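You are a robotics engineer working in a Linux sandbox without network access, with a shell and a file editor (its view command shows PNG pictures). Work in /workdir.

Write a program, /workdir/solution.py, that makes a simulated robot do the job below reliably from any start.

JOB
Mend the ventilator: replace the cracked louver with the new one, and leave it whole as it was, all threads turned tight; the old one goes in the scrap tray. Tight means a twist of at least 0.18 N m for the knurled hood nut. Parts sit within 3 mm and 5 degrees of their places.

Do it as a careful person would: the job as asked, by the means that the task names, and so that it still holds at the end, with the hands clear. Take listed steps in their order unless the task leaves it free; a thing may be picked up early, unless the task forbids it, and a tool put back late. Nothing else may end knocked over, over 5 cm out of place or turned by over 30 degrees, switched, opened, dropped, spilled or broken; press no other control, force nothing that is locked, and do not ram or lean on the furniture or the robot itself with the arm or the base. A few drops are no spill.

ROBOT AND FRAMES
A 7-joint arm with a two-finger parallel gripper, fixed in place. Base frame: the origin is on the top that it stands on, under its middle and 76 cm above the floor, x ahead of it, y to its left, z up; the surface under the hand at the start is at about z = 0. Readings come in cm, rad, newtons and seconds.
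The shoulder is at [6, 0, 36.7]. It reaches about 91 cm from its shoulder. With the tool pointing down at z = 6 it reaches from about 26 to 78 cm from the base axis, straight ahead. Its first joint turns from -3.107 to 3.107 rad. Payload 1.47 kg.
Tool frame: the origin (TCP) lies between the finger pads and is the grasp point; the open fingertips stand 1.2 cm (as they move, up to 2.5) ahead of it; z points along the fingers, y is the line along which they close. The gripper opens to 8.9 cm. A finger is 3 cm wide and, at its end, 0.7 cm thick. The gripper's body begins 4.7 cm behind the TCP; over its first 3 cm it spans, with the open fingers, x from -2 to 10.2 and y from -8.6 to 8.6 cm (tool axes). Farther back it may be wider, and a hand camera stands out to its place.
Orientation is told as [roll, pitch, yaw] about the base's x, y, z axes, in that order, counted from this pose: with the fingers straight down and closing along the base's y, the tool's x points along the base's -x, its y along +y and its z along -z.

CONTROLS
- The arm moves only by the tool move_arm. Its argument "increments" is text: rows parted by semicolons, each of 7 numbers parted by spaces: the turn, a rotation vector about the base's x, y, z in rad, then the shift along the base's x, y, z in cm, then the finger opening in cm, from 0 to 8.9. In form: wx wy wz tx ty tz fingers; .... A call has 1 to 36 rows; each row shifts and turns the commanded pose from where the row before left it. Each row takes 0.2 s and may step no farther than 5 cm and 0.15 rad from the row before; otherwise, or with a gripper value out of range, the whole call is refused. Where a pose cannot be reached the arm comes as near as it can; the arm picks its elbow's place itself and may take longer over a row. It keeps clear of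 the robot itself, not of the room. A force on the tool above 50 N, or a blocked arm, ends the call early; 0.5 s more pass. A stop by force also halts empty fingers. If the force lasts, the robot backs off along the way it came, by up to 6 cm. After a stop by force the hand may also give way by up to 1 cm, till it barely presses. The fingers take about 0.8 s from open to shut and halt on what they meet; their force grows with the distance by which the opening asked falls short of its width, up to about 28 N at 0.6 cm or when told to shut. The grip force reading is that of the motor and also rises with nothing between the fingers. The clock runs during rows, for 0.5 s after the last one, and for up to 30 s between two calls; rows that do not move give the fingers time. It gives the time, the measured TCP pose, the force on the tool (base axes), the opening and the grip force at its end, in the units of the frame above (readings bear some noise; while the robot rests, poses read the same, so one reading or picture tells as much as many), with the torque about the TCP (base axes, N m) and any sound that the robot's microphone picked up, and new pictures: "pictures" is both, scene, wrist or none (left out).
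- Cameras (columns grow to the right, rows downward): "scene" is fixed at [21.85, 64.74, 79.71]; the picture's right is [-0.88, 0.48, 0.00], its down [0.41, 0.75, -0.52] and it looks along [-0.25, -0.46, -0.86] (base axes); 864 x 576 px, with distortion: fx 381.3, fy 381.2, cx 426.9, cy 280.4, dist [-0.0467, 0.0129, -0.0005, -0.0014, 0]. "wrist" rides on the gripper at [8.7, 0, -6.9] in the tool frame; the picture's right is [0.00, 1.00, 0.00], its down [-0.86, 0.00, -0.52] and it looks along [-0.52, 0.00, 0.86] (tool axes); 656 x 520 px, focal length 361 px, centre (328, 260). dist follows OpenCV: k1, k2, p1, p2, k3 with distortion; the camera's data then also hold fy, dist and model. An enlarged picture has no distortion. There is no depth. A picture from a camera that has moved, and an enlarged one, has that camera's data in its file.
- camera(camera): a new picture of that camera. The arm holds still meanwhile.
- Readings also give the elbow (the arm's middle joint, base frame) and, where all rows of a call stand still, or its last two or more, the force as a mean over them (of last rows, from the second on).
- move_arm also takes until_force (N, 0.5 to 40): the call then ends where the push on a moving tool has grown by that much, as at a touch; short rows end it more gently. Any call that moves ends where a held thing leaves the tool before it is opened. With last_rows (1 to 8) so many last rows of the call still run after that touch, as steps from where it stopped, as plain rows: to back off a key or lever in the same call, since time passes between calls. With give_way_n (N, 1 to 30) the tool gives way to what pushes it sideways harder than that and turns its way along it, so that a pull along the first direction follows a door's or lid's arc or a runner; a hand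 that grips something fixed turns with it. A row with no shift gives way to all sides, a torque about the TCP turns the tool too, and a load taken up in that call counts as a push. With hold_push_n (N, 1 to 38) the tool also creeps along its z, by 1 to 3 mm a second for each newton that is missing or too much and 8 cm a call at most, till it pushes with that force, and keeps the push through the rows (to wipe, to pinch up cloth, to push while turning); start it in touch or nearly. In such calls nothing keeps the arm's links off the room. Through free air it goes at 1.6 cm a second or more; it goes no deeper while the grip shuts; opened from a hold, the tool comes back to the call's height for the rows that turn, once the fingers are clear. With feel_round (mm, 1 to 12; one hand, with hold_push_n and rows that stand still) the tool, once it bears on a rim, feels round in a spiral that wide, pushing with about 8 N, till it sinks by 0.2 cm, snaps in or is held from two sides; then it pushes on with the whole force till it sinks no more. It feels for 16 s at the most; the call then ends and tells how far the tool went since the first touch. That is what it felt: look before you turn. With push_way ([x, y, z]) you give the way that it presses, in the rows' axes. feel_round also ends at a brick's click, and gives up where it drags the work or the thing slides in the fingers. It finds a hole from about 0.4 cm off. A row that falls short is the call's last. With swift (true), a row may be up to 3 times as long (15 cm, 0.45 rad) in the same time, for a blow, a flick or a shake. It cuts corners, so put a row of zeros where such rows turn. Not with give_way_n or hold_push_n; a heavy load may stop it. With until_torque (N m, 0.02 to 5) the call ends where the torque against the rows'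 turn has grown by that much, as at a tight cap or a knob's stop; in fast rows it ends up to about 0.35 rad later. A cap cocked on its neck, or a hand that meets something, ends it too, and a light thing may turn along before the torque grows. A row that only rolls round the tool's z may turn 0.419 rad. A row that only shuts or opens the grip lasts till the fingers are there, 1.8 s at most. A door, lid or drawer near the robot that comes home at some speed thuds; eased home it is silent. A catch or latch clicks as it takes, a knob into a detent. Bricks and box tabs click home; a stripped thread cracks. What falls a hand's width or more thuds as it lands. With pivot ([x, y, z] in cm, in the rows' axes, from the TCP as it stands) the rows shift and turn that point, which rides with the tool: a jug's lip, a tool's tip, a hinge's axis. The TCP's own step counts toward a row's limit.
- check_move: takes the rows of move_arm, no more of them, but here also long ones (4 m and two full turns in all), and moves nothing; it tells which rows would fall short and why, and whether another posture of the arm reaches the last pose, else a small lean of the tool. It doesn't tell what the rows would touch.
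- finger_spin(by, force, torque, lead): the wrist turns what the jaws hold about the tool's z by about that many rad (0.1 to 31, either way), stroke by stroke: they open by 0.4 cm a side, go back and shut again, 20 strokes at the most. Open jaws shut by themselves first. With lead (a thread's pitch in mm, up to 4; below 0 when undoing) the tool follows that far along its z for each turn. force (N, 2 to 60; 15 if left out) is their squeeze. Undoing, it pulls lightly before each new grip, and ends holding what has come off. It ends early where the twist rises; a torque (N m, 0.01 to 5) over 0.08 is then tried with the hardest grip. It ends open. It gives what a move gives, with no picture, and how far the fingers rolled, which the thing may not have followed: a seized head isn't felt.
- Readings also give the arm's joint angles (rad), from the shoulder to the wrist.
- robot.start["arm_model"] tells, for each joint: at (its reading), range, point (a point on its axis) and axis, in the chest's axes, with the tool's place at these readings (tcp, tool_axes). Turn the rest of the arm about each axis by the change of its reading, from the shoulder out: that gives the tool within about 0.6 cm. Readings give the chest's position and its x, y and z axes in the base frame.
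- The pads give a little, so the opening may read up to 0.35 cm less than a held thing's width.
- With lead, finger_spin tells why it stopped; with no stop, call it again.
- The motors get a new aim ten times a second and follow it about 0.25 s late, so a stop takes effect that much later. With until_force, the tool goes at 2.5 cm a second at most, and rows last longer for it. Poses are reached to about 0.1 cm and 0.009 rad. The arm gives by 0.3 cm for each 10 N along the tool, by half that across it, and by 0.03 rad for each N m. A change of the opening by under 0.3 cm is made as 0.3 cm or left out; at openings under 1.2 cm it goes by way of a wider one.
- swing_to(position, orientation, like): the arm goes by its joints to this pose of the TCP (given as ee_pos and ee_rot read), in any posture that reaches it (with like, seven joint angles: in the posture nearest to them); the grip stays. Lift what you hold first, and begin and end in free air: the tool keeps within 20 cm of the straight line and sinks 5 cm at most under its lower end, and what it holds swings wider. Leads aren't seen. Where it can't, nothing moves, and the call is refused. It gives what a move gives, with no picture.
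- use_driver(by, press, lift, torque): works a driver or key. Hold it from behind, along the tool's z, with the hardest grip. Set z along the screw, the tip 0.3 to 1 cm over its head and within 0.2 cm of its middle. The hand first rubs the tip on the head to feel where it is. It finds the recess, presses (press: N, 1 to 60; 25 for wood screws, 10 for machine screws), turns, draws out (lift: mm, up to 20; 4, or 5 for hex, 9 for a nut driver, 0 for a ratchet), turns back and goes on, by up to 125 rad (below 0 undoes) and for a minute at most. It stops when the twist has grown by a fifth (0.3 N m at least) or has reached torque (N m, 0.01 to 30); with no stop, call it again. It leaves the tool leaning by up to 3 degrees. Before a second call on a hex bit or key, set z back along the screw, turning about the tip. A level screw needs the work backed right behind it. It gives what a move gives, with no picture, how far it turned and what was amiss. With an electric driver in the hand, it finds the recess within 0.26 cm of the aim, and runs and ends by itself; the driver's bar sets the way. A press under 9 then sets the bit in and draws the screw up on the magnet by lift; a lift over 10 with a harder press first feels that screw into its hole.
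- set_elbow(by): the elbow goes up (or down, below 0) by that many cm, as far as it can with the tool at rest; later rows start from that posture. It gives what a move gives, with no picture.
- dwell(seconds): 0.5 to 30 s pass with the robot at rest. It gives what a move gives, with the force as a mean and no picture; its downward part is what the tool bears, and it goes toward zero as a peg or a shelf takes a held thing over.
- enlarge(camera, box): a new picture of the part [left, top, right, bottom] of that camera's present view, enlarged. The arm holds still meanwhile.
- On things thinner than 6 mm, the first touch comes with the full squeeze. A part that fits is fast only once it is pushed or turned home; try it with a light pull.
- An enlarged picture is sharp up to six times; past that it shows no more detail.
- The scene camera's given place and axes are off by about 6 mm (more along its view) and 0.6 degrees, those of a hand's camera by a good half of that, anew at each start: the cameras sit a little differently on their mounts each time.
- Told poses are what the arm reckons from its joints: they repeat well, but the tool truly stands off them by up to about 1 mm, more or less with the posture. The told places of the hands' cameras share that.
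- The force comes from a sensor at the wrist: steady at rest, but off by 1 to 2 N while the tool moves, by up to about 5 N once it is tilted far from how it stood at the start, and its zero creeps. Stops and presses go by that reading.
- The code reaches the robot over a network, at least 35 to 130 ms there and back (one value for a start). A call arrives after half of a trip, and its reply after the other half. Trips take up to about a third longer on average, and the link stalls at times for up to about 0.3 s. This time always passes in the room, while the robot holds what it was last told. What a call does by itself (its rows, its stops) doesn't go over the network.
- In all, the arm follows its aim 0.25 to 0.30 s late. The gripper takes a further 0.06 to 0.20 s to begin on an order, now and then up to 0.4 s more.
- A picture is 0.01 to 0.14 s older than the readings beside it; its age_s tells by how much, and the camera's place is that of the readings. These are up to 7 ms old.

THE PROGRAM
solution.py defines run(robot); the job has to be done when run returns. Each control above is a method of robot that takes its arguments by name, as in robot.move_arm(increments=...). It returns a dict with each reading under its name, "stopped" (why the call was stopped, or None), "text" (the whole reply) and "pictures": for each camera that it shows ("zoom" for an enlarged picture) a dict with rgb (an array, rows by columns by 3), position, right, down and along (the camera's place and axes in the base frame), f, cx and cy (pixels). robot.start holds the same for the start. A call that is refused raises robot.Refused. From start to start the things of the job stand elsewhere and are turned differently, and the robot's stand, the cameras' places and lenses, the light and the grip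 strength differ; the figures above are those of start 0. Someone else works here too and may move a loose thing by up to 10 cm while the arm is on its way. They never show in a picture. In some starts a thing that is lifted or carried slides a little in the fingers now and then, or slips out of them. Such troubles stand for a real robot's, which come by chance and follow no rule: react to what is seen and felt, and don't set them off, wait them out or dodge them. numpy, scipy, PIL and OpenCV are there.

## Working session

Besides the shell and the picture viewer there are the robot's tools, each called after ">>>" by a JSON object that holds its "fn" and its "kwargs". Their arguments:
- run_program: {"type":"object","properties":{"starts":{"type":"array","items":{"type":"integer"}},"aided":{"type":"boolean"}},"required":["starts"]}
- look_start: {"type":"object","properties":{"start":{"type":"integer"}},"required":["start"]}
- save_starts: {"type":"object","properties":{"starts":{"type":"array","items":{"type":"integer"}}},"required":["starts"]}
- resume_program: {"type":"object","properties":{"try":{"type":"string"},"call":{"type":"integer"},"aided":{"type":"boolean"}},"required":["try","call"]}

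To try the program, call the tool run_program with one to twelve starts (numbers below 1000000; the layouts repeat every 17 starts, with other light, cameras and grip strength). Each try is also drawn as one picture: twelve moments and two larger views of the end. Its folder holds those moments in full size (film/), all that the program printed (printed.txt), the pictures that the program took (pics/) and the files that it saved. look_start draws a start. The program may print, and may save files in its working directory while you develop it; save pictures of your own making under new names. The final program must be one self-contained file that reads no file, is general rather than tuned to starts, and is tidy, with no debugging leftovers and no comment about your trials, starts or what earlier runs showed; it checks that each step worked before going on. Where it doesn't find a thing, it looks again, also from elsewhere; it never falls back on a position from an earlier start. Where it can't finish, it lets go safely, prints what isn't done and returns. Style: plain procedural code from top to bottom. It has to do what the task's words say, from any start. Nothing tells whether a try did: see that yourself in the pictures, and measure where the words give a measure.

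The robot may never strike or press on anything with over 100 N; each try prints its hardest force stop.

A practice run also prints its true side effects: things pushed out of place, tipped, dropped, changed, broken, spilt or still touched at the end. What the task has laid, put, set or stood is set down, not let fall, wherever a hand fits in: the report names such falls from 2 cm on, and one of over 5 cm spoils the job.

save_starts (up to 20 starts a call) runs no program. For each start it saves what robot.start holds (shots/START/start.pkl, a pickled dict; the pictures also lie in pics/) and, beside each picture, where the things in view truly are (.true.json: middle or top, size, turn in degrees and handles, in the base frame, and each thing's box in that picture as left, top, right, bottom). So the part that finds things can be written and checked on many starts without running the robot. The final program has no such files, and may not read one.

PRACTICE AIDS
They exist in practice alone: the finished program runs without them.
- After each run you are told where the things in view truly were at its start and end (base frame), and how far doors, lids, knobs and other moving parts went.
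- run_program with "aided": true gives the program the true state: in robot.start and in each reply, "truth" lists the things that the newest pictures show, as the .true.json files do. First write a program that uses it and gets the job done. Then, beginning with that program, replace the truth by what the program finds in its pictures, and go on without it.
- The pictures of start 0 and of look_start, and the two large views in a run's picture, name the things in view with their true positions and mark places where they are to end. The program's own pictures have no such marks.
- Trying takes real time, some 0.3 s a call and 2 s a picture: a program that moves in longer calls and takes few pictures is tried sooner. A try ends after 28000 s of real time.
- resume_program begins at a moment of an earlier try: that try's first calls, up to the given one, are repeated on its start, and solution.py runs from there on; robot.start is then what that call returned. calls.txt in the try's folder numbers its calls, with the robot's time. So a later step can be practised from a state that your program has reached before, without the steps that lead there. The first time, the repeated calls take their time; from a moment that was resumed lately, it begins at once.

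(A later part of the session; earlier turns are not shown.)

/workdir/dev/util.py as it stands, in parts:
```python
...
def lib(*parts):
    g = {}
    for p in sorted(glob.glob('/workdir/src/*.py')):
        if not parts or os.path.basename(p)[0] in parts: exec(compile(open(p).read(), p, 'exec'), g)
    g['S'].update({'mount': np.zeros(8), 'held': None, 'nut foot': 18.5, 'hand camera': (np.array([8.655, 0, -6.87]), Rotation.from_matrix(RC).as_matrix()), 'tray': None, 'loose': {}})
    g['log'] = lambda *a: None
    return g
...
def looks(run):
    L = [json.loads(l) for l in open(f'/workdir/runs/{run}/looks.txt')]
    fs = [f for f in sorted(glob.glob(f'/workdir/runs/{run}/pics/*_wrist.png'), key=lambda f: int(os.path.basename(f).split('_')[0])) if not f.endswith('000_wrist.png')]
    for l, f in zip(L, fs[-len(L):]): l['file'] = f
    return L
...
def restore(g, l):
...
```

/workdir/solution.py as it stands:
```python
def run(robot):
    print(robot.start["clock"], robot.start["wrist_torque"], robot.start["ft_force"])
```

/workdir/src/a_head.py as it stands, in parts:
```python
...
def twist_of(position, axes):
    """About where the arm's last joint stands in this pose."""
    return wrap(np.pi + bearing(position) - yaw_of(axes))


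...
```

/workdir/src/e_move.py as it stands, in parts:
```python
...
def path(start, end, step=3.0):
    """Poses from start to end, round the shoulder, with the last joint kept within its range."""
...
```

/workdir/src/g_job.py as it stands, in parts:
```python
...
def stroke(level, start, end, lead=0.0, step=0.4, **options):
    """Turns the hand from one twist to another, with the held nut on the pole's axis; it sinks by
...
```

```bash
cd /workdir && cat src/f_sight.py; cat dev/log.py dev/resume.py dev/build.py dev/ed.py dev/util.py dev/at.py
```

```text
# ---------------------------------------------------------------- sighting the things of the job

def held_solid():
    foot, axis = S['in hand']
    return S['held'], S['tcp'] + S['tool'] @ foot, S['tool'] @ axis


def held_skew():
    """The pitch of the tool at which the held part stands upright."""
    return np.arctan2(S['in hand'][1][0], -S['in hand'][1][2])


def held_square():
    return abs(held_skew()) < (0.06 if S['held'] == 'nut' else 0.2)


def middle_of(solid):
    return solid[1] + solid[2] * PARTS[solid[0]]['waist']


def posed(name, middle, axis):
    return name, middle - axis * PARTS[name]['waist'], axis


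def depth(name, axis):
    """How far a part reaches down from its middle."""
    r, z = np.array(PARTS[name]['shape'], float).T
    return np.max(r * np.hypot(axis[0], axis[1]) - (z - PARTS[name]['waist']) * axis[2])


def refit(views, solid, spread, others, axes=np.eye(3)):
    """Fits a part, as (quality, solid).  The spread frees its shifts along and turns about the axes."""
    free = np.nonzero(spread)[0]

    def model(numbers):
        change = np.zeros(6)
        change[free] = numbers
        return [posed(solid[0], middle_of(solid) + axes @ change[:3], turn_by(axes @ change[3:]) @ solid[2])]

    numbers, quality = fit(views, model, 0.0 * free, np.array(spread)[free], [8, 5, 3, 2, 2], others)
    return quality, model(numbers)[0]


def best_of(fits):
    return max(fits, key=lambda found: found[0], default=(0.0, None))


def likeness(view, solid):
    """How well the part's colour fills the solid's outline in a picture and ends there."""
    body = fill_hull(np.zeros(view['rgb'].shape[:2], np.uint8), project(view, surface(solid)))
    band = cv2.dilate(body, np.ones((21, 21), np.uint8)) - cv2.dilate(body, np.ones((7, 7), np.uint8))
    colour = view['colours'][PARTS[solid[0]]['colour']]
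    if solid[0] == 'nut':
        colour = colour - view['colours']['white']
    body, band = body * past_fingers(view), band * past_fingers(view)
    return (colour * body).sum() / (body.sum() + 20) - 0.5 * max((colour * band).sum() / (band.sum() + 20), 0)


def rated(views, solid, spread, axes=np.eye(3)):
    """Fits a loose part; its quality counts only as far as the colour bears it out."""
    quality, solid = refit(views, solid, spread, scenery(solid[0]), axes)
    return quality * np.clip(max(likeness(view, solid) for view in views) / 0.7, 0, 1), solid


def sight_held(view):
    """Measures how the held part sits between the pads.  It may have slid along the fingers; a shift
    across them or a turn is believed only where it fits clearly better."""
    name, foot, axis = held_solid()
    tool = S['tool']
    quality, solid = refit([view], (name, foot, axis), [0, 0, 0.5], [], tool)
    trials = [(0.07, [0.5, 0, 0.5], [(0, 0, 0)]), (0.1, [0.5, 0, 0.5, 0, 0.2], [(0, 0, 0)])]
    if quality < 0.62:
        trials = [(0.0, [0, 0, 0.5], [(0, z, 0) for z in (-0.5, 0.5, 1.0, 1.5, 2.0)]),
                  (0.07, [0.5, 0, 0.5], [(x, 0, 0) for x in (-0.6, 0, 0.6)]),
                  (0.1, [0.5, 0, 0.5, 0, 0.2], [(0, 0, a) for a in (-0.5, -0.25, 0, 0.25, 0.5)])]
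    for margin, spread, changes in trials:
        starts = [posed(name, middle_of(solid) + tool @ [x, 0, z], turn_by(tool[:, 1] * a) @ solid[2])
                  for x, z, a in changes]
        found = best_of([refit([view], start, spread, [], tool) for start in starts])
        log('  held?', quality, found[0], tool.T @ (found[1][1] - S['tcp']), tool.T @ found[1][2])
        if found[0] > quality + margin:
            quality, solid = found
    log('held', name, quality, tool.T @ (solid[1] - S['tcp']), tool.T @ solid[2])
    if quality < 0.4:
        raise Trouble('the %s does not show between the fingers' % name)
    S['in hand'] = tool.T @ (solid[1] - S['tcp']), tool.T @ solid[2]


def sight_pole(view):
    """Brings the pole's place up to date; gives how far off it was."""
    held = [held_solid()] if S['held'] else []
    thing = 'ventilator' if 'hood' in S['on'] else 'pole'
    for attempt in range(3):
        guess = S['pole']
        if attempt == 2:
            guess = (candidates([view], thing, guess, 14, count=1) or [(0, guess)])[0][1]
        if attempt:
            guess = guess + best_shift([view], stack(guess, S['on']), 3.0, held)[0]
        centre, quality = fit([view], lambda n: stack(n, S['on']), guess[:2], [1, 1], [6, 3], held)
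        centre, quality = fit([view], lambda n: stack(n, S['on'], n[2:]), [*centre, 0, 0], [1, 1, 0.1, 0.1],
                              [3, 2, 2], held)
        log('pole', centre, quality)
        if quality > 0.5:
            off, S['pole'] = apart(centre, S['pole']), at(centre, 0)
            return off
    raise Trouble('the pole does not show where it should')


def height_on_rod(view, name):
    """The height of a part's foot on the rod, or None if it is not there."""
    starts = [(name, at(S['pole'], PARTS[name]['seat'] + z), UP) for z in (0, 0.6)]
    quality, solid = best_of([refit([view], start, [0, 0, 0.5], scenery(name)) for start in starts])
    quality = max(quality, refit([view], solid, [0.1, 0.1], scenery(name))[0])
    log('on rod', name, quality, solid[1][2])
    return solid[1][2] if quality > 0.45 else None


def in_tray(place, margin=0.0):
    if not S['tray']:
        return False
    centre, yaw = S['tray']
    return bool(np.all(np.abs((place - centre) @ turn_by(UP * yaw))[:2] < TRAY[:2] / 2 - margin))


def standing(views, name, near, within, count=2):
    """The best fit of a part that stands upright on the table or in the tray."""
    fits = []
    for _, place in candidates(views, name, near, within, count=count):
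        foot = at(place, TRAY_FLOOR * in_tray(place))
        foot = foot + best_shift(views, [(name, foot, UP)], 1.5, scenery(name))[0]
        fits.append(rated(views, (name, foot, UP), [1, 1]))
    return best_of(fits)


def sight_part(view, name):
    """Brings a loose part's pose up to date; gives how far off it was, or None if it is not seen."""
    last = S['loose'][name]
    spread = [1, 1] if abs(last[2][2]) > 0.999 else [1, 1, 0, 0, 0, 0.1]
    quality, solid = rated([view], last, spread)
    if quality < 0.7:
        shifted = name, last[1] + best_shift([view], [last], 1.8, scenery(name))[0], last[2]
        quality, solid = best_of([(quality, solid), rated([view], shifted, spread)])
    if quality < 0.5 and lean(last[2]) < 0.05:
        quality, solid = standing([view], name, last[1], 13)
    log('part', name, quality, likeness(view, solid or last), *(solid or last)[1:])
    if quality < 0.5:
        S['last seen'][name] = S['loose'].pop(name)[1]
        return None
    S['loose'][name] = solid
    return apart(solid[1], last[1])


def sight_tray(views, near=None):
    """Brings the tray's place up to date; False if these views do not show it well."""
    for _, place in candidates(views, 'tray', near, 16, count=2):
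        centre, yaw, quality = max((fit_tray(view, place) for view in views), key=lambda found: found[2])
        log('tray', centre, yaw, quality)
        if quality > 0.88:
            S['tray'] = centre, yaw
            account_for(centre, 10.5)
            return True
    return False


def overviews(place):
    """Views all round from high up: over the place first, then over the pole and on a ring round it."""
    ring = [S['pole'] + 22 * heading(bearing(S['pole']) + a) for a in (1.6, -1.6, 2.6, -2.6, 0.6, -0.6)]
    for centre in [place] + [p for p in [S['pole']] + ring if apart(p, place) > 6]:
        position = at(SHOULDER + np.clip(apart(centre, SHOULDER), 32, 62) * heading(bearing(centre)), 38)
        views = []
        for twist in np.array([2.1, 0, -2.1]) * (1 if twist_of(*S['aim']) > 0 else -1):
            travel(position, twisted(position, twist))
            views.append(look())
            carve(views[-1])
        yield views


def find_tray(place):
    if not any(sight_tray(views) for views in overviews(place)):
        raise Hopeless('the scrap tray is not to be seen')


def tumbled(views, name, place, level):
    """The best fit of a part that may lie in any way near a place, or lean on something there."""
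    fits = []
    for _, spot in candidates(views, name, place, 5, level, 1):
        floor = level or TRAY_FLOOR * in_tray(spot) + PARTS['pole']['shape'][3][1] * (apart(spot, S['pole']) < 6.7)
        for tilt in PARTS[name]['rests']:
            slanted = 0 < tilt < np.pi
            starts = []
            for angle in np.arange(12 if slanted else 1) * np.pi / 6:
                axis = np.cos(tilt) * UP + np.sin(tilt) * heading(angle)
                solid = posed(name, at(spot, floor + depth(name, axis)), axis)
                shift, score = best_shift(views, [solid], 1.8, scenery(name))
                starts.append((score, (name, solid[1] + shift, axis)))
            for _, solid in sorted(starts, key=lambda start: -start[0])[:4]:
                fits.append(rated(views, solid, [1, 1, 0, 0, 0, 0.2 * slanted]))
    log('tumbled', name, [(round(q, 2), *middle_of(s).round(1), *s[2].round(2)) for q, s in sorted(fits, key=lambda f: -f[0])[:5]])
    quality, solid = best_of(fits)
    if 0 < quality < 0.7:
        for _, start in sorted(fits, key=lambda found: -found[0])[:4]:
            for _ in range(2):
                free, start = rated(views, start, [1, 1, 0.5, 0.2, 0.2], frame(start[2]))
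            log('  free', free, middle_of(start), start[2])
            if free > quality + 0.15 and -0.3 < middle_of(start)[2] - depth(name, start[2]) - level < 3:
                quality, solid = free - 0.1, start
    return quality, solid


def examine(name, place, level):
    """Looks closely from two sides at what lies at a place, and keeps it if it is the part."""
    options = [(0.2 * z, *within_reach(at(place, level + z), twisted(place, twist)))
               for z in (11, 17, 24, 32) for twist in np.arange(-2.4, 2.5, 0.4)]
    poses = [pose for _, *pose in roomiest(options, 8.9, scenery(name))]
    poses = poses[:1] + [p for p in poses if abs(wrap(yaw_of(p[1]) - yaw_of(poses[0][1]))) > 1.1][:1]
    views = []
    for pose in poses:
        travel(*pose, 8.9)
        views.append(look())
    quality, solid = tumbled(views, name, place, level) if views else (0.0, None)
    if quality > 0.5:
        S['loose'][name] = solid
        account_for(solid[1], radius(name) + 3)
    return quality > 0.5


def find(name):
    """Searches for a part whose place is not known: on the rod, on the plate, on the table."""
    last = S['last seen'].get(name, S['pole'])
    tried = [solid[1] for solid in S['loose'].values()]
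    for views in overviews(last):
        if apart(views[0]['tcp'], S['pole']) < 15:
            sight_pole(views[-1])
            if sum(height_on_rod(view, name) is not None for view in views) >= 2:
                S['on'].append(name)
                return
        spots = [(score, place, 0.0) for score, place in candidates(views, name, last, 45, count=6)]
        spots += [(score - 0.1, place, PLATE) for score, place in candidates(views, name, S['pole'], 6, PLATE, 1)]
        spots = sorted(spots, key=lambda spot: 0.01 * apart(spot[1], last) - spot[0])
        log('spots', [(round(s, 2), *p[:2], l) for s, p, l in spots])
        for _, place, level in [s for s in spots if all(apart(s[1], p) > 2 for p in tried)][:2]:
            if examine(name, place, level):
                return
            tried.append(place)
    raise Hopeless('the %s is not to be seen' % name)


def spot_ventilator(views):
    """The ventilator's rough place, from these views or from a sweep over the table."""
    first, level = bearing(S['tcp']), max(S['tcp'][2], 44)
    for turn in (0, 0.6, -0.6, 1.2, -1.2, None):
        for score, place in candidates(views, 'ventilator', count=1):
            if score > 0.85:
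                return place
        if turn is not None:
            position = at(SHOULDER + 42 * heading(np.clip(first + turn, -2.2, 2.2)), level)
            views = []
            for twist in (2.1, 0, -2.1):
                move(position, twisted(position, twist))
                views.append(look())
    raise Hopeless('the ventilator is not to be seen')


def survey():
    """Finds the ventilator, the tray and the new louver, maps the free room, and measures how the
    hand camera sits on its mount."""
    views = [make_view('scene'), make_view('wrist')]
    position, axes = views[1]['camera']
    S['hand camera'] = S['tool'].T @ (position - S['tcp']), S['tool'].T @ axes
    for view in views:
        carve(view)
    raise_elbow()
    spread = [2, 2] + [0.4] * 3 + [0.006] * 3 + [0.003] * 2
    for _ in range(3):
        centre, views = spot_ventilator(views[-2:]), []
        for k, twist in enumerate(np.linspace(SWING, -SWING, 4) * (1 if twist_of(*S['aim']) > 0 else -1)):
            position = at(centre, 46) + twisted(centre, twist)[:, 1] * 6 * (-1) ** k
            move(*within_reach(position, twisted(position, twist)))
            views.append(look())
        S['mount'] = np.zeros(8)
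        centre = spot_ventilator(views)
        centre = centre + best_shift(views, stack(centre, ASSEMBLY), 2.5)[0]
        numbers, quality = fit(views, lambda n: stack(n, ASSEMBLY), [*centre[:2], *S['mount']], spread,
                               [10, 6, 3, 2, 2], calibrate=True)
        if quality > 0.7:
            break
    else:
        raise Hopeless('the ventilator does not look as it should')
    S['pole'] = at(numbers, 0)
    for twist in np.array([1.57, -1.57]) * (1 if twist_of(*S['aim']) > 0 else -1):
        move(at(S['pole'], 26), twisted(S['pole'], twist))
        views.append(look())
    kept = S['mount']
    numbers, quality = fit(views, lambda n: stack(n, ASSEMBLY), [*numbers[:2], *kept], spread, [5, 3, 2, 2],
                           calibrate=True)
    log('mount', numbers, quality)
    if quality < 0.7:
        S['mount'] = kept
    sight_pole(views[-1])
    for view in views:
        carve(view)
    account_for(S['pole'], 10)
    account_for(SHOULDER, 18)
    if not sight_tray(views[:4]):
        find_tray(S['pole'])
    quality, solid = standing(views[:4], 'new louver', S['pole'], 45, 4)
    log('new louver', quality, solid)
    if quality > 0.55:
        S['loose']['new louver'] = solid
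        account_for(solid[1], 6)
    else:
        find('new louver')
def log(*items):
    def text(x):
        if isinstance(x, (float, np.floating)): return '%.2f' % x
        if isinstance(x, (np.ndarray, list, tuple)): return '[' + ' '.join(map(text, x)) + ']'
        return str(x)
    with open('log.txt', 'a') as f:
        f.write('%.0f ' % S['reading']['clock'] + ' '.join(map(text, items)) + '\n')


_look = look


def look():
    import json
    view = _look()
    r = S['reading']
    with open('looks.txt', 'a') as f:
        f.write(json.dumps(dict(t=r['clock'], ee_pos=r['ee_pos'], ee_rot=r['ee_rot'], opening=r['opening'], mount=list(S['mount']), held=S['held'], nut=S['nut foot'], cam=[x.tolist() for x in S['hand camera']],
                                hand=[list(x) for x in S['in hand']] if S['held'] else None, pole=list(S['pole']), on=S['on'],
                                tray=[list(S['tray'][0]), S['tray'][1]] if S['tray'] else None,
                                loose={k: [list(s[1]), list(s[2])] for k, s in S['loose'].items()})) + '\n')
    return view


def checkpoint():
    import pickle, gzip
    keep = {k: v for k, v in S.items() if k not in ('robot', 'reading', 'clutter')}
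    pickle.dump(keep, gzip.open('ck_%04d.pkl' % round(S['reading']['clock']), 'wb', 1))


_take, _bring, _put_on = take, bring, put_on


def take(name):
    checkpoint()
    return _take(name)


def put_on(name):
    checkpoint()
    return _put_on(name)


def bring(name, put):
    S['brought'] = S.get('brought', 0) + 1
    if S['brought'] < S.get('skip', 0):
        return
    log('STEP', name, put.__name__)
    return _bring(name, put)
"""resume.py run time [extra.py]: builds solution.py to go on from a checkpoint; prints the call to resume at"""
import sys,glob,subprocess,re
run,t=sys.argv[1],float(sys.argv[2])
f=min(glob.glob(f'/workdir/runs/{run}/ck_*.pkl'),key=lambda f:abs(int(f[-8:-4])-t)); t=int(f[-8:-4])
calls=[(int(l.split()[0]),float(l.split()[1])) for l in open(f'/workdir/runs/{run}/calls.txt') if re.match(r'\d+ [\d.]+ s',l)]
import pickle,gzip,base64
data=base64.b64encode(open(f,'rb').read()).decode()
open('/tmp/ck.py','w').write(f'''
def survey():
    import pickle, gzip, base64
    S.update(pickle.loads(gzip.decompress(base64.b64decode("{data}"))))
    S['skip'], S['brought'] = S['brought'], 0
    if 'experiment' in globals():
        experiment()
        raise Hopeless('experiment over')
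''')
subprocess.run(['python3','/workdir/dev/build.py','/workdir/dev/log.py','/tmp/ck.py']+sys.argv[3:])
print(f,[c for c in calls if abs(c[1]-t)<1.6])
"""build.py [extra files]: src/*.py (+ extras) -> solution.py"""
import sys,glob
parts=sorted(glob.glob('/workdir/src/*.py'))+sys.argv[1:]
open('/workdir/solution.py','w').write('\n\n\n'.join(open(p).read().strip('\n') for p in parts)+'\n')
def sub(path, old, new, n=1):
    s=open('/workdir/'+path).read()
    assert s.count(old)>=1, (path, old)
    assert n==0 or s.count(old)==n, (path, old, s.count(old))
    open('/workdir/'+path,'w').write(s.replace(old,new))
def func(path, name, new):
    """replace a top-level def"""
    import re
    s=open('/workdir/'+path).read()
    m=re.search(r'^def %s\(.*?(?=\n\n\n|\Z)'%name, s, re.S|re.M)
    assert m, name
    if new.strip(): s=s[:m.start()]+new.strip('\n')+s[m.end():]
    else: s=s[:m.start()]+s[m.end():].lstrip('\n')
    open('/workdir/'+path,'w').write(s)
import json, cv2, numpy as np, glob, os
def load(path):
    j = json.load(open(path.replace('.png', '.json')))
    c = {k: (np.array(v, float) if isinstance(v, list) else v) for k, v in j.items()}
    c['rgb'] = cv2.imread(path)[..., ::-1].copy()
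    return c
def truth(s, name):
    for c in ['scene', 'wrist']:
        for t in json.load(open(f'/workdir/shots/{s % 17}/pics/000_{c}.true.json'))['things']:
            if t['name'] == name: return t
from scipy.spatial.transform import Rotation
def lib(*parts):
    g = {}
    for p in sorted(glob.glob('/workdir/src/*.py')):
        if not parts or os.path.basename(p)[0] in parts: exec(compile(open(p).read(), p, 'exec'), g)
    g['S'].update({'mount': np.zeros(8), 'held': None, 'nut foot': 18.5, 'hand camera': (np.array([8.655, 0, -6.87]), Rotation.from_matrix(RC).as_matrix()), 'tray': None, 'loose': {}})
    g['log'] = lambda *a: None
    return g
RC = np.array([[0, 1, 0], [-0.8556, 0, -0.5177], [-0.5177, 0, 0.8556]]).T
def view(g, path, opening=8.88, wrist=None):
    c = load(path)
    wrist = ('dist' not in c and c['rgb'].shape[1] == 656) if wrist is None else wrist
    A = np.column_stack([c['right'], c['down'], c['along']]); R = A @ RC.T
    rd = dict(ee_pos=c['position'] - R @ [8.66, 0, -6.9], ee_rot=Rotation.from_matrix(R @ np.diag([-1., 1, -1])).as_euler('xyz'), opening=opening)
    return view_of(g, dict(rd, pictures={'wrist' if wrist else 'scene': c}), 'wrist' if wrist else 'scene')
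def view_of(g, r, cam='wrist'):
    g['note'](r); return g['make_view'](cam)
def draw(g, v, solids, others=(), scale=2, crop=True):
    im = cv2.resize(v['rgb'][..., ::-1].astype(np.uint8), None, fx=scale, fy=scale, interpolation=cv2.INTER_CUBIC); allp = []
    for k, s in enumerate(solids):
        p, n, o = g['edges_of'](v, s, solids[:k] + solids[k + 1:] + list(others))
        px = g['project'](v, s[1] + p @ g['frame'](s[2]).T); allp += list(px)
        for q, f in zip(px, o): cv2.circle(im, tuple(np.round((q + .5) * scale - .5).astype(int)), 1, (0, 255, 0) if f else (0, 0, 255), -1)
    if crop and allp:
        a = np.array(allp) * scale; lo = np.maximum(a.min(0) - 25, 0).astype(int); hi = (a.max(0) + 25).astype(int)
        im = im[lo[1]:hi[1], lo[0]:hi[0]]
    return im
def sheet(ims, path, cols=4, w=480, h=480):
    out = []
    for i in ims:
        s = min(w / i.shape[1], h / i.shape[0]); i = cv2.resize(i, None, fx=s, fy=s, interpolation=cv2.INTER_AREA if s < 1 else cv2.INTER_LINEAR)
        c = np.zeros((h, w, 3), np.uint8); c[:min(h, i.shape[0]), :min(w, i.shape[1])] = i[:h, :w]; out.append(c)
    while len(out) % cols: out.append(out[0] * 0)
    cv2.imwrite(path, np.vstack([np.hstack(out[i:i + cols]) for i in range(0, len(out), cols)]))
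def looks(run):
    L = [json.loads(l) for l in open(f'/workdir/runs/{run}/looks.txt')]
    fs = [f for f in sorted(glob.glob(f'/workdir/runs/{run}/pics/*_wrist.png'), key=lambda f: int(os.path.basename(f).split('_')[0])) if not f.endswith('000_wrist.png')]
    for l, f in zip(L, fs[-len(L):]): l['file'] = f
    return L
def look_at(run, t):
    return min(looks(run), key=lambda l: abs(l['t'] - t))
def pic_at(run, t):
    return look_at(run, t)['file']
def restore(g, l):
    S = g['S']; A = np.array
    S.update(mount=A(l['mount']), held=l['held'], pole=A(l['pole']), on=list(l['on']), tray=(A(l['tray'][0]), l['tray'][1]) if l['tray'] else None,
             loose={k: (k, A(s[0]), A(s[1])) for k, s in l['loose'].items()}, reading=dict(l, clock=l['t']), tcp=A(l['ee_pos']),
             tool=Rotation.from_euler('xyz', l['ee_rot']).as_matrix() @ g['DOWN'])
    S.setdefault('last seen', {}); S['nut foot'] = l.get('nut', 18.5)
    S.setdefault('free', np.zeros(g['ROOM'].shape[:3], bool))
    if l['held']: S['in hand'] = tuple(map(A, l['hand']))
    S['hand camera'] = tuple(map(A, l['cam']))
    return view_of(g, dict(l, clock=l['t'], pictures={'wrist': load(l['file'])}))
"""at.py run cols width [crop l,t,r,b|full] gamma times..."""
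import sys; sys.path.insert(0,'/workdir/dev')
from util import *
run,cols,w,crop,gam=sys.argv[1],int(sys.argv[2]),int(sys.argv[3]),sys.argv[4],float(sys.argv[5]); ims=[]
for t in sys.argv[6:]:
    r=run
    if ':' in t: r,t=t.split(':')
    f=pic_at(r,float(t)); i=cv2.imread(f)
    if crop!='full':
        l,tp,rr,b=map(int,crop.split(',')); i=i[tp:b,l:rr]
    i=((i/255.)**gam*255).astype(np.uint8); i=cv2.resize(i,(w,int(w*i.shape[0]/i.shape[1])),interpolation=cv2.INTER_CUBIC)
    cv2.putText(i,t+' '+os.path.basename(f)[:3],(4,16),0,.55,(0,255,255),1); ims.append(i)
sheet(ims,'/tmp/m.png',cols,w,ims[0].shape[0])
```

```bash
cd /workdir && ls runs | tail -30 && ls runs/018_start114 | head -40 && sed -n 1,12p runs/018_start114/calls.txt | cut -c1-300; sed -n 60,80p runs/018_start114/calls.txt | cut -c1-400; cat runs/018_start114/printed.txt
```

```text
013_start16
014_start0
014_start1
014_start11
014_start12
014_start3
014_start4
014_start7
014_start9
015_start3
016_start102
016_start103
016_start104
016_start106
016_start107
016_start3
017_start107
018_start108
018_start109
018_start110
018_start111
018_start112
018_start113
018_start114
018_start115
018_start116
018_start117
019_start114
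020_start114
021_start114
calls.txt
ck_0030.pkl
ck_0176.pkl
ck_0208.pkl
ck_0244.pkl
ck_0292.pkl
ck_0310.pkl
ck_0323.pkl
ck_0340.pkl
ck_0352.pkl
ck_0440.pkl
ck_0542.pkl
ck_0637.pkl
ck_0737.pkl
film
film.png
log.txt
looks.txt
pics
printed.txt
solution.py
1 2.9 s move_arm
2 4.1 s set_elbow
3 6.8 s move_arm
4 7.6 s move_arm
5 10.7 s move_arm
6 11.5 s move_arm
7 14.9 s move_arm
8 15.8 s move_arm
9 18.8 s move_arm
10 19.6 s move_arm
11 22.6 s move_arm
12 23.5 s move_arm
60 131.8 s move_arm
61 133.4 s move_arm
62 136.7 s move_arm
63 137.6 s move_arm
64 139.4 s move_arm
65 142.7 s move_arm
66 144.3 s move_arm
67 145.7 s move_arm
68 149.1 s move_arm
69 149.9 s move_arm
70 150.9 s move_arm
71 152.7 s move_arm
72 155.9 s move_arm
73 157.8 s move_arm
74 158.8 s move_arm
75 159.8 s move_arm
76 160.7 s move_arm
77 165.5 s move_arm
78 166.4 s move_arm
79 167.6 s move_arm
80 169.8 s move_arm
Trying again: the nut is not on the rod
Trying again: the nut is not on the rod
The ventilator is mended.
```

```bash
cd /workdir && cat runs/018_start114/log.txt | cut -c1-200 | head -150; cat dev/x_nut2.py
```

```text
30 mount [49.33 21.97 -0.28 -0.20 0.06 -0.00 -0.00 0.01 0.00 0.00] 0.90
30 pole [49.35 21.97 -0.00 0.00] 0.84
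30 tray [54.97 42.30 0.00] 0.79 0.98
30 new louver 0.81 [new louver [28.12 21.77 0.00] [0.00 0.00 1.00]]
30 STEP nut park
40 pole [49.33 22.00 -0.01 -0.01] 0.83
40 on rod nut 0.72 18.45
78 pole [49.34 21.93 0.01 0.01] 0.73
78 on rod nut 0.69 18.76
112 pole [49.32 21.97 0.02 0.00] 0.73
112 on rod nut 0.67 19.01
150 pole [49.34 21.99 -0.04 -0.02] 0.79
150 on rod nut 0.66 19.19
161   held? 0.64 0.69 [-0.07 0.00 2.62] [-0.00 -0.00 -1.00]
161   held? 0.64 0.69 [-0.08 0.00 2.62] [0.00 0.00 -1.00]
161 held nut 0.64 [-0.00 0.00 2.56] [-0.00 -0.00 -1.00]
166 park [36.00 36.00 0.00] 1.00 0.02
172 set down nut 0.04
176 part nut 0.67 0.94 [35.95 35.99 0.00] [0.00 0.00 1.00]
176 STEP hood park
180 pole [49.33 22.23 -0.04 -0.09] 0.88
190   held? 0.63 0.74 [-0.10 0.00 4.32] [0.00 -0.00 -1.00]
190   held? 0.74 0.73 [-0.10 0.00 4.32] [0.00 -0.00 -1.00]
190 held hood 0.74 [-0.10 0.00 4.32] [0.00 -0.00 -1.00]
195 park [38.00 50.00 0.00] 0.54 5.41
198 park [22.00 38.00 0.00] 0.53 0.08
204 set down hood 0.05
208 part hood 0.71 0.98 [22.03 38.00 0.00] [0.00 0.00 1.00]
208 STEP cracked louver scrap
214 pole [49.32 22.21 -0.05 -0.07] 0.79
226   held? 0.74 0.77 [-0.01 0.00 2.89] [0.00 -0.00 -1.00]
226   held? 0.74 0.78 [0.01 0.00 2.88] [-0.00 -0.00 -1.00]
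226 held cracked louver 0.74 [-0.00 0.00 2.88] [0.00 -0.00 -1.00]
230 tray [54.75 42.14 0.00] 0.79 0.98
233 tray [54.82 42.21 0.00] 0.79 0.99
240 set down cracked louver 0.17
244 part cracked louver 0.62 0.99 [54.67 42.21 0.40] [0.00 0.00 1.00]
244 STEP new louver put_on
249 part new louver 0.82 0.91 [28.10 21.71 0.00] [0.00 0.00 1.00]
256   held? 0.61 0.30 [0.51 -0.00 2.51] [-0.30 -0.00 -0.95]
256   held? 0.61 0.68 [0.58 0.00 2.82] [-0.30 -0.00 -0.95]
256   held? 0.68 0.63 [0.48 0.00 2.92] [-0.27 -0.00 -0.96]
256 held new louver 0.68 [0.58 0.00 2.82] [-0.30 -0.00 -0.95]
264 park [66.00 30.00 0.00] 1.00 33.21
270 park [34.00 12.00 0.00] 1.00 6.15
273 park [32.00 28.00 0.00] 1.00 0.01
278 set down new louver 0.08
282 part new louver 0.81 0.78 [31.96 27.97 0.00] [0.00 0.00 1.00]
285 part new louver 0.69 0.97 [31.91 28.00 0.00] [0.00 0.00 1.00]
292   held? 0.46 0.42 [-0.01 0.00 3.33] [-0.00 0.00 -1.00]
292   held? 0.46 0.76 [0.11 -0.00 2.92] [-0.00 0.00 -1.00]
292   held? 0.76 0.76 [0.13 -0.00 2.91] [-0.01 0.00 -1.00]
292 held new louver 0.76 [0.11 -0.00 2.92] [-0.00 0.00 -1.00]
297   held? 0.78 0.77 [0.12 -0.00 2.90] [-0.00 -0.00 -1.00]
297   held? 0.78 0.78 [0.14 -0.00 2.90] [-0.01 -0.00 -1.00]
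297 held new louver 0.78 [0.11 -0.00 2.91] [-0.00 -0.00 -1.00]
297 pole [49.33 22.18 0.00 0.00] 0.85
305 find rod new louver [0.00 0.00] 0.11
310 pole [49.31 22.20 -0.01 -0.03] 0.79
310 on rod new louver 0.92 12.59
310 STEP hood put_on
316 part hood 0.69 0.99 [22.05 38.01 0.00] [0.00 0.00 1.00]
323   held? 0.73 0.73 [-0.02 -0.00 4.32] [-0.00 -0.00 -1.00]
323   held? 0.73 0.77 [-0.01 -0.00 4.32] [-0.01 0.00 -1.00]
323 held hood 0.73 [-0.01 -0.00 4.31] [-0.00 -0.00 -1.00]
329   held? 0.68 0.71 [-0.03 -0.00 4.32] [-0.00 -0.00 -1.00]
329   held? 0.68 0.73 [-0.02 0.00 4.33] [-0.00 -0.00 -1.00]
329 held hood 0.68 [-0.01 -0.00 4.31] [-0.00 -0.00 -1.00]
329 pole [49.33 22.18 -0.01 -0.02] 0.89
336 find rod hood [0.00 0.00] 0.11
340 pole [49.31 22.21 -0.01 0.04] 0.89
340 on rod hood 0.84 15.31
340 STEP nut put_on
344 part nut 0.69 0.93 [35.96 35.99 0.00] [0.00 0.00 1.00]
352   held? 0.92 0.88 [-0.00 0.00 2.83] [0.00 0.00 -1.00]
352   held? 0.92 0.86 [-0.02 0.00 2.84] [0.00 -0.00 -1.00]
352 held nut 0.92 [0.04 0.00 2.79] [0.00 0.00 -1.00]
358   held? 0.65 0.63 [0.01 0.00 2.82] [-0.00 -0.00 -1.00]
358   held? 0.65 0.67 [0.05 0.00 2.80] [-0.01 0.00 -1.00]
358 held nut 0.65 [0.04 0.00 2.80] [-0.00 -0.00 -1.00]
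358 pole [49.38 22.15 -0.02 0.05] 0.90
363 find rod nut [0.00 0.00] 0.06
369 pole [49.39 22.17 -0.05 0.02] 0.73
369 on rod nut 0.48 19.16
404 pole [49.39 22.21 -0.04 0.01] 0.74
404 on rod nut 0.45 18.90
438 pole [49.39 22.21 -0.02 0.03] 0.76
438 on rod nut 0.44 18.64
438 TROUBLE the nut is not on the rod [49.40 22.25 21.36] 5.00 None
454 pole [49.32 22.24 -0.01 0.07] 0.75
454 on rod nut 0.93 18.69
454 on rod nut 1.00 18.71
454 on rod nut 1.00 18.65
457 pole [49.36 22.27 0.01 0.00] 0.80
457 on rod nut 0.75 18.64
494 pole [49.37 22.27 0.05 -0.01] 0.76
494 on rod nut 0.63 18.92
531 pole [49.36 22.29 0.02 0.02] 0.75
531 on rod nut 0.64 19.19
542   held? 0.57 0.59 [0.00 -0.00 2.75] [-0.00 -0.00 -1.00]
542   held? 0.59 0.57 [-0.00 -0.00 2.75] [-0.00 -0.00 -1.00]
542   held? 0.59 0.59 [0.03 -0.00 2.74] [-0.01 0.00 -1.00]
542 held nut 0.59 [0.00 -0.00 2.75] [-0.00 -0.00 -1.00]
544   held? 0.66 0.70 [0.02 -0.00 2.73] [-0.00 0.00 -1.00]
544   held? 0.66 0.68 [0.02 -0.00 2.74] [-0.00 0.00 -1.00]
544 held nut 0.66 [0.00 -0.00 2.75] [-0.00 0.00 -1.00]
544 pole [49.40 22.22 -0.01 0.04] 0.86
549 find rod nut [0.00 0.00] 0.01
564 pole [49.39 22.19 0.00 0.05] 0.79
564 on rod nut 0.49 19.11
598 pole [49.39 22.24 0.00 0.04] 0.79
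598 on rod nut 0.53 18.82
635 pole [49.41 22.23 -0.00 0.06] 0.75
635 on rod nut 0.44 18.56
635 TROUBLE the nut is not on the rod [49.41 22.27 21.43] 5.00 None
651 pole [49.39 22.27 -0.01 0.05] 0.79
651 on rod nut 0.97 18.56
651 on rod nut 1.00 18.79
651 on rod nut 1.00 18.57
654 pole [49.38 22.30 0.02 0.02] 0.82
654 on rod nut 0.69 18.56
690 pole [49.40 22.31 0.03 0.01] 0.74
690 on rod nut 0.62 18.83
726 pole [49.38 22.34 0.04 0.01] 0.74
726 on rod nut 0.60 19.10
737   held? 0.68 0.67 [0.02 0.00 2.79] [0.00 0.00 -1.00]
737   held? 0.68 0.67 [0.03 0.00 2.78] [-0.00 -0.00 -1.00]
737 held nut 0.68 [0.00 0.00 2.81] [0.00 0.00 -1.00]
741   held? 0.63 0.66 [0.05 0.00 2.76] [0.00 0.00 -1.00]
741   held? 0.63 0.65 [0.06 0.00 2.75] [-0.00 -0.00 -1.00]
741 held nut 0.63 [0.00 0.00 2.80] [0.00 0.00 -1.00]
741 pole [49.42 22.25 -0.00 0.05] 0.89
746 find rod nut [0.00 0.00] -0.04
762 pole [49.42 22.29 -0.03 0.01] 0.78
762 on rod nut 0.51 19.10
796 pole [49.42 22.27 -0.03 0.01] 0.78
796 on rod nut 0.49 18.83
834 pole [49.40 22.30 -0.02 0.01] 0.78
834 on rod nut 0.48 18.56
855 tight 0.19 -1.19 -1.46 [-0.40 -0.60 0.30] 3.40 28.10
856 tight 0.23 -1.14 -1.51 [0.60 -0.10 -0.20] 3.40 28.00
857 tight 0.17 -1.09 -1.56 [0.50 0.40 -0.50] 3.40 27.70
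858 tight 0.29 -1.04 -1.60 [1.10 0.40 -0.40] 3.40 28.10
859 tight 0.28 -0.99 -1.66 [0.00 -0.10 -0.40] 3.36 28.10
860 tight 0.17 -0.94 -1.71 [0.70 0.50 -0.20] 3.36 27.80
861 tight 0.16 -0.89 -1.76 [0.50 0.50 -0.60] 3.32 27.90
862 tight 0.35 -0.84 -1.81 [0.40 -0.10 -0.30] 3.32 27.70
866 pole [49.34 22.31 -0.01 0.00] 0.84
866 on rod nut 0.83 18.50
def show(tag):
    r = S['reading']
    print(tag, '%.0f' % r['clock'], r['ee_pos'], r['ee_rot'][:2], 'F', r['ft_force'], 'T', r['wrist_torque'][2], 'op', r['opening'], 'J7 %.2f' % r['joint angles'][6], (r['stopped'] or '')[:30], [l for l in r['text'].split('\n') if l.startswith(('sound', 'heard'))] or '')
def tr(names):
    for x in S['robot'].camera(camera='scene')['truth']:
        if x['name'] in names: print('   truth', x['name'], x.get('centre'), x.get('yaw'), x.get('tilt', ''))
FULL = ['cracked louver', 'hood', 'nut']
def stroke(c, z, t0, t1, dz, per=0.4, **o):
    n = int(np.ceil(abs(t1 - t0) / per))
    return follow([(at(c, z + dz * k / n), twisted(c, t0 + (t1 - t0) * k / n)) for k in range(0, n + 1)], **o)
def run(robot):
    S.update(robot=robot, mount=np.array([0.343, -0.194, -0.592, -0.003, 0.005, 0.001]), opening=0, held=None)
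    note(robot.start); np.set_printoptions(suppress=True)
    c = np.array([51.11, 29.42, 0])
    move(at(c, 22.9), twisted(c, -2.3), step=1); show('over')
    move(at(c, 21.3), step=0.15, until_force=3); show('touch')
    z = S['tcp'][2] - 0.03
    for i in range(12):
        ok = stroke(c, z, -2.3, 2.3, -0.092, per=0.4 if i < 7 else 0.12, until_torque=0.12); show('turned')
        if not ok: break
        z -= 0.092
        rest(3, opening=5.0)
        if i == 0: z -= 0.2
        stroke(c, z, 2.3, -2.3, 0)
        if i % 3 == 0:
            v = look()
            x, q = fit([v], lambda n, v: stack(n, FULL[:2]) + [('nut', at(n, n[2]), UP)], [*c[:2], z - 2.8], [1, 1, 0.5], [5, 3, 2, 2])
            print('   centre', x.round(3), round(q, 2))
        rest(4, opening=0); show('shut')
    tr(['cover pole', 'knurled hood nut'])
    t = twist_of(*S['aim']); z = S['tcp'][2]
    if t > 1:
        rest(3, opening=5.0); stroke(c, z, t, -1, 0); t = -1; rest(4, opening=0); show('shut')
    for k in range(22):
        stroke(c, z, t, t + 0.06, 0); t += 0.06; show(' t')
        if k % 4 == 3: tr(['cover pole', 'knurled hood nut'])
    rest(3, opening=5.0); move(at(c, 30))
```

```bash
cd /workdir && cat > dev/x_spin.py <<'EOF'
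def show(tag):
    r = S['reading']
    print(tag, '%.0f' % r['clock'], r['ee_pos'], 'F', r['ft_force'], 'T', r['wrist_torque'], 'op', r['opening'], (r['stopped'] or '')[:30])
def tr(names=('cover pole', 'knurled hood nut')):
    for x in S['robot'].camera(camera='scene')['truth']:
        if x['name'] in names: print('   truth', {k: v for k, v in x.items() if k not in ('box', 'size', 'handles')})
def experiment():
    S['aim'] = S['tcp'], S['tool']; S['opening'] = 0.0; S['pole'] = np.array([49.34, 21.99, 0])
    show('start'); tr()
    level = S['tcp'][2]; t = twist_of(*S['aim'])
    for k in range(8):
        stroke(level, t, t - 0.55, LEAD); t -= 0.55; level += 0.55 * LEAD
        show('turn'); tr()
def withdraw(): pass
EOF
python3 dev/resume.py 018_start114 30 dev/x_spin.py
```

```text
/workdir/runs/018_start114/ck_0030.pkl [(13, 29.1), (14, 30.0)]
```

>>> {"fn": "resume_program", "kwargs": {"try": "018_start114", "call": 71, "aided": true}}

```text
start 114: the program ran to its end; ended at 165 s after 17 calls; force stops 0; side effects: wj hood nut is still touched; picture: runs/022_start114/film.png
truly, at the start (base frame, cm): cover pole middle [49.3, 21.9, 9.9], turned -120.0 degrees; louver middle [28.1, 21.6, 1.7], turned -66.0 degrees; rain hood middle [49.3, 21.9, 16.9], turned -120.0 degrees; knurled hood nut middle [49.3, 21.9, 19.7], turned -120.0 degrees; cracked louver middle [49.3, 21.9, 14.2], turned -120.0 degrees; scrap tray top [54.8, 42.1, 0.4], turned -135.0 degrees; cover pole leaflet middle [27.1, -13.5, 13.3], turned -146.0 degrees; grey canvas swatch middle [64.5, -4.1, 1.5], turned 135.0 degrees
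truly, at the end (base frame, cm): cover pole middle [49.1, 22.0, 9.9], turned -72.0 degrees; louver middle [28.1, 21.6, 1.7], turned -66.0 degrees; rain hood middle [49.0, 21.9, 16.9], turned -73.0 degrees; knurled hood nut middle [49.1, 22.0, 20.5], turned -85.0 degrees; cracked louver middle [49.0, 22.0, 14.2], turned -72.0 degrees; scrap tray top [54.8, 42.1, 0.4], turned -135.0 degrees; scrap tray middle [54.8, 42.1, 1.4], turned -135.0 degrees; blue canvas swatch middle [70.5, 1.9, 1.5], turned 135.0 degrees; grey canvas swatch middle [64.5, -4.1, 1.5], turned 135.0 degrees; swatch rest middle [73.5, 4.9, 0.7], turned 135.0 degrees; teal canvas swatch middle [76.5, 7.9, 1.5], turned 135.0 degrees; yellow canvas swatch middle [82.5, 13.9, 1.5], turned 135.0 degrees; cover pole leaflet middle [27.1, -13.5, 13.3], turned -146.0 degrees
{'name': 'knurled hood nut', 'centre': [49.2, 22.0, 20.4], 'yaw': 82.0, 'tilt': 0, 'foot_top_z': [19.2, 21.6]}
turn 156 [49.29, 22.06, 21.95] F [0.6, 0.5, -0.4] T [0.05, -0.01, -0.34] op 3.32 
   truth {'name': 'cover pole', 'centre': [49.1, 22.1, 9.9], 'yaw': -99.0, 'tilt': 0, 'foot_top_z': [0.0, 19.7]}
   truth {'name': 'knurled hood nut', 'centre': [49.1, 22.1, 20.4], 'yaw': 90.0, 'tilt': 0, 'foot_top_z': [19.2, 21.6]}
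turn 158 [49.26, 22.04, 22.15] F [-0.2, -0.8, -0.4] T [-0.02, 0.06, -0.01] op 3.36 
   truth {'name': 'cover pole', 'centre': [49.0, 22.0, 9.9], 'yaw': -72.0, 'tilt': 0, 'foot_top_z': [0.0, 19.7]}
   truth {'name': 'knurled hood nut', 'centre': [49.0, 22.0, 20.6], 'yaw': 117.0, 'tilt': 0, 'foot_top_z': [19.4, 21.8]}
turn 160 [49.29, 22.07, 22.03] F [-0.5, -0.1, -0.2] T [0.04, -0.02, 0.0] op 3.36 
   truth {'name': 'cover pole', 'centre': [49.0, 22.0, 9.9], 'yaw': -72.0, 'tilt': 0, 'foot_top_z': [0.0, 19.7]}
   truth {'name': 'knurled hood nut', 'centre': [49.1, 22.0, 20.5], 'yaw': 149.0, 'tilt': 0, 'foot_top_z': [19.3, 21.7]}
turn 161 [49.21, 22.12, 22.08] F [-1.7, 2.2, -0.1] T [0.06, 0.05, 0.0] op 3.36 
   truth {'name': 'cover pole', 'centre': [49.0, 22.0, 9.9], 'yaw': -72.0, 'tilt': 0, 'foot_top_z': [0.0, 19.7]}
   truth {'name': 'knurled hood nut', 'centre': [49.1, 22.0, 20.6], 'yaw': -179.0, 'tilt': 1, 'foot_top_z': [19.4, 21.7]}
turn 162 [49.16, 22.16, 22.04] F [-2.0, 2.1, -0.6] T [0.04, 0.07, -0.01] op 3.36 
   truth {'name': 'cover pole', 'centre': [49.0, 22.0, 9.9], 'yaw': -72.0, 'tilt': 0, 'foot_top_z': [0.0, 19.7]}
   truth {'name': 'knurled hood nut', 'centre': [49.1, 22.0, 20.5], 'yaw': -148.0, 'tilt': 1, 'foot_top_z': [19.3, 21.7]}
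turn 164 [49.09, 22.17, 21.96] F [-3.8, 1.1, -0.6] T [0.06, 0.08, 0.0] op 3.36 
   truth {'name': 'cover pole', 'centre': [49.0, 22.0, 9.9], 'yaw': -72.0, 'tilt': 0, 'foot_top_z': [0.0, 19.7]}
   truth {'name': 'knurled hood nut', 'centre': [49.1, 22.0, 20.5], 'yaw': -116.0, 'tilt': 1, 'foot_top_z': [19.3, 21.7]}
turn 165 [49.08, 22.1, 22.01] F [-4.4, 0.5, -0.9] T [0.06, 0.1, -0.01] op 3.36 
   truth {'name': 'cover pole', 'centre': [49.1, 22.0, 9.9], 'yaw': -72.0, 'tilt': 0, 'foot_top_z': [0.0, 19.7]}
   truth {'name': 'knurled hood nut', 'centre': [49.1, 22.0, 20.5], 'yaw': -85.0, 'tilt': 1, 'foot_top_z': [19.3, 21.7]}
Stopped: experiment over. Not done: take the nut off; take the hood off; put the cracked louver in the scrap tray; put the new louver on; put the hood on; screw the nut on tight.
```

```bash
cd /workdir && cat > dev/t_rod.py <<'EOF'
import sys; sys.path.insert(0,'/workdir/dev')
from util import *
from multiprocessing import Pool
def one(run):
    g=lib(); S=g['S']; out=[]
    for l in looks(run):
        if l['t']<32 or l['held'] or g['apart'](l['ee_pos'],l['pole'])>15: continue
        v=restore(g,l)
        on=list(S['on'])
        order=['cracked louver' if 'cracked louver' in on else 'new louver','hood','nut']
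        cases=[]
        if on: cases.append((on[-1],on[:-1],1))
        if len(on)<3: cases.append((order[len(on)],on,0))
        for name,below,true in cases:
            S['on']=below
            starts=[(name,g['at'](S['pole'],g['PARTS'][name]['seat']+z),g['UP']) for z in (0,0.6)]
            q,s=g['best_of']([g['refit']([v],st,[0,0,0.5],g['scenery'](name)) for st in starts])
            q=max(q,g['refit']([v],s,[0.1,0.1],g['scenery'](name))[0])
            out.append((name,true,round(q,2),round(float(g['likeness'](v,s)),2),run[-3:],round(l['t']),round(l['ee_pos'][2])))
    return out
if __name__=='__main__':
    R=sum(Pool(8).map(one,['018_start%d'%s for s in range(108,118)]),[])
    for name in ['new louver','cracked louver','hood','nut']:
        for true in (1,0):
            r=[x for x in R if x[0]==name and x[1]==true]
            if not r: continue
            print(name,true,len(r))
            k=1 if true else -1
            print('   by q',[x[2:] for x in sorted(r,key=lambda x:k*x[2])[:5]])
            print('   by l',[x[2:] for x in sorted(r,key=lambda x:k*x[3])[:5]])
EOF
nproc; time python3 dev/t_rod.py
```

```text
2
new louver 1 10
   by q [(0.71, 0.95, '116', 306, 26), (0.81, 0.98, '108', 252, 25), (0.82, 0.88, '115', 262, 25), (0.88, 0.94, '112', 264, 26), (0.9, 0.96, '114', 310, 26)]
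   by l [(0.82, 0.88, '115', 262, 25), (0.95, 0.89, '110', 322, 25), (0.93, 0.93, '109', 311, 25), (0.95, 0.93, '117', 307, 26), (0.88, 0.94, '112', 264, 26)]
new louver 0 4
   by q [(0.18, 0.08, '110', 236, 38), (0.16, 0.09, '110', 241, 38), (0.02, 0.0, '110', 246, 38), (0.0, 0.0, '110', 227, 7)]
   by l [(0.16, 0.09, '110', 241, 38), (0.18, 0.08, '110', 236, 38), (0.0, 0.0, '110', 227, 7), (0.02, 0.0, '110', 246, 38)]
cracked louver 1 10
   by q [(0.87, 0.87, '114', 214, 24), (0.92, 0.89, '110', 196, 24), (0.92, 0.85, '113', 190, 25), (0.93, 0.83, '116', 200, 25), (0.93, 0.86, '117', 197, 24)]
   by l [(0.93, 0.83, '116', 200, 25), (0.92, 0.85, '113', 190, 25), (0.95, 0.86, '115', 196, 25), (0.93, 0.86, '117', 197, 24), (0.87, 0.87, '114', 214, 24)]
hood 1 26
   by q [(0.62, 0.81, '114', 448, 38), (0.63, 0.82, '114', 646, 38), (0.67, 0.84, '114', 454, 38), (0.68, 0.82, '114', 443, 38), (0.68, 0.81, '114', 640, 38)]
   by l [(0.62, 0.81, '114', 448, 38), (0.68, 0.81, '114', 640, 38), (0.68, 0.82, '114', 443, 38), (0.63, 0.82, '114', 646, 38), (0.7, 0.83, '114', 651, 38)]
hood 0 20
   by q [(0.2, 0.37, '112', 264, 26), (0.19, -0.01, '112', 198, 24), (0.18, 0.04, '109', 251, 25), (0.18, 0.43, '109', 311, 25), (0.18, 0.02, '117', 197, 24)]
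   by l [(0.13, 0.46, '110', 322, 25), (0.11, 0.45, '114', 310, 26), (0.13, 0.44, '113', 280, 26), (0.18, 0.43, '109', 311, 25), (0.12, 0.42, '116', 306, 26)]
nut 1 85
   by q [(0.44, 0.95, '114', 404, 22), (0.44, 0.99, '114', 438, 21), (0.45, 0.99, '114', 834, 21), (0.46, 0.99, '114', 635, 21), (0.5, 0.97, '114', 598, 22)]
   by l [(0.84, 0.78, '113', 40, 26), (0.67, 0.89, '108', 471, 25), (0.65, 0.9, '115', 332, 22), (0.78, 0.91, '116', 40, 26), (0.59, 0.92, '115', 366, 22)]
nut 0 26
   by q [(1.0, 0.81, '114', 448, 38), (1.0, 0.04, '114', 454, 38), (1.0, 0.73, '114', 646, 38), (1.0, 0.25, '114', 651, 38), (0.98, 0.73, '114', 640, 38)]
   by l [(1.0, 0.81, '114', 448, 38), (0.98, 0.73, '114', 640, 38), (1.0, 0.73, '114', 646, 38), (0.93, 0.67, '114', 443, 38), (1.0, 0.25, '114', 651, 38)]
real	0m9.951s
user	0m17.647s
sys	0m0.735s
```

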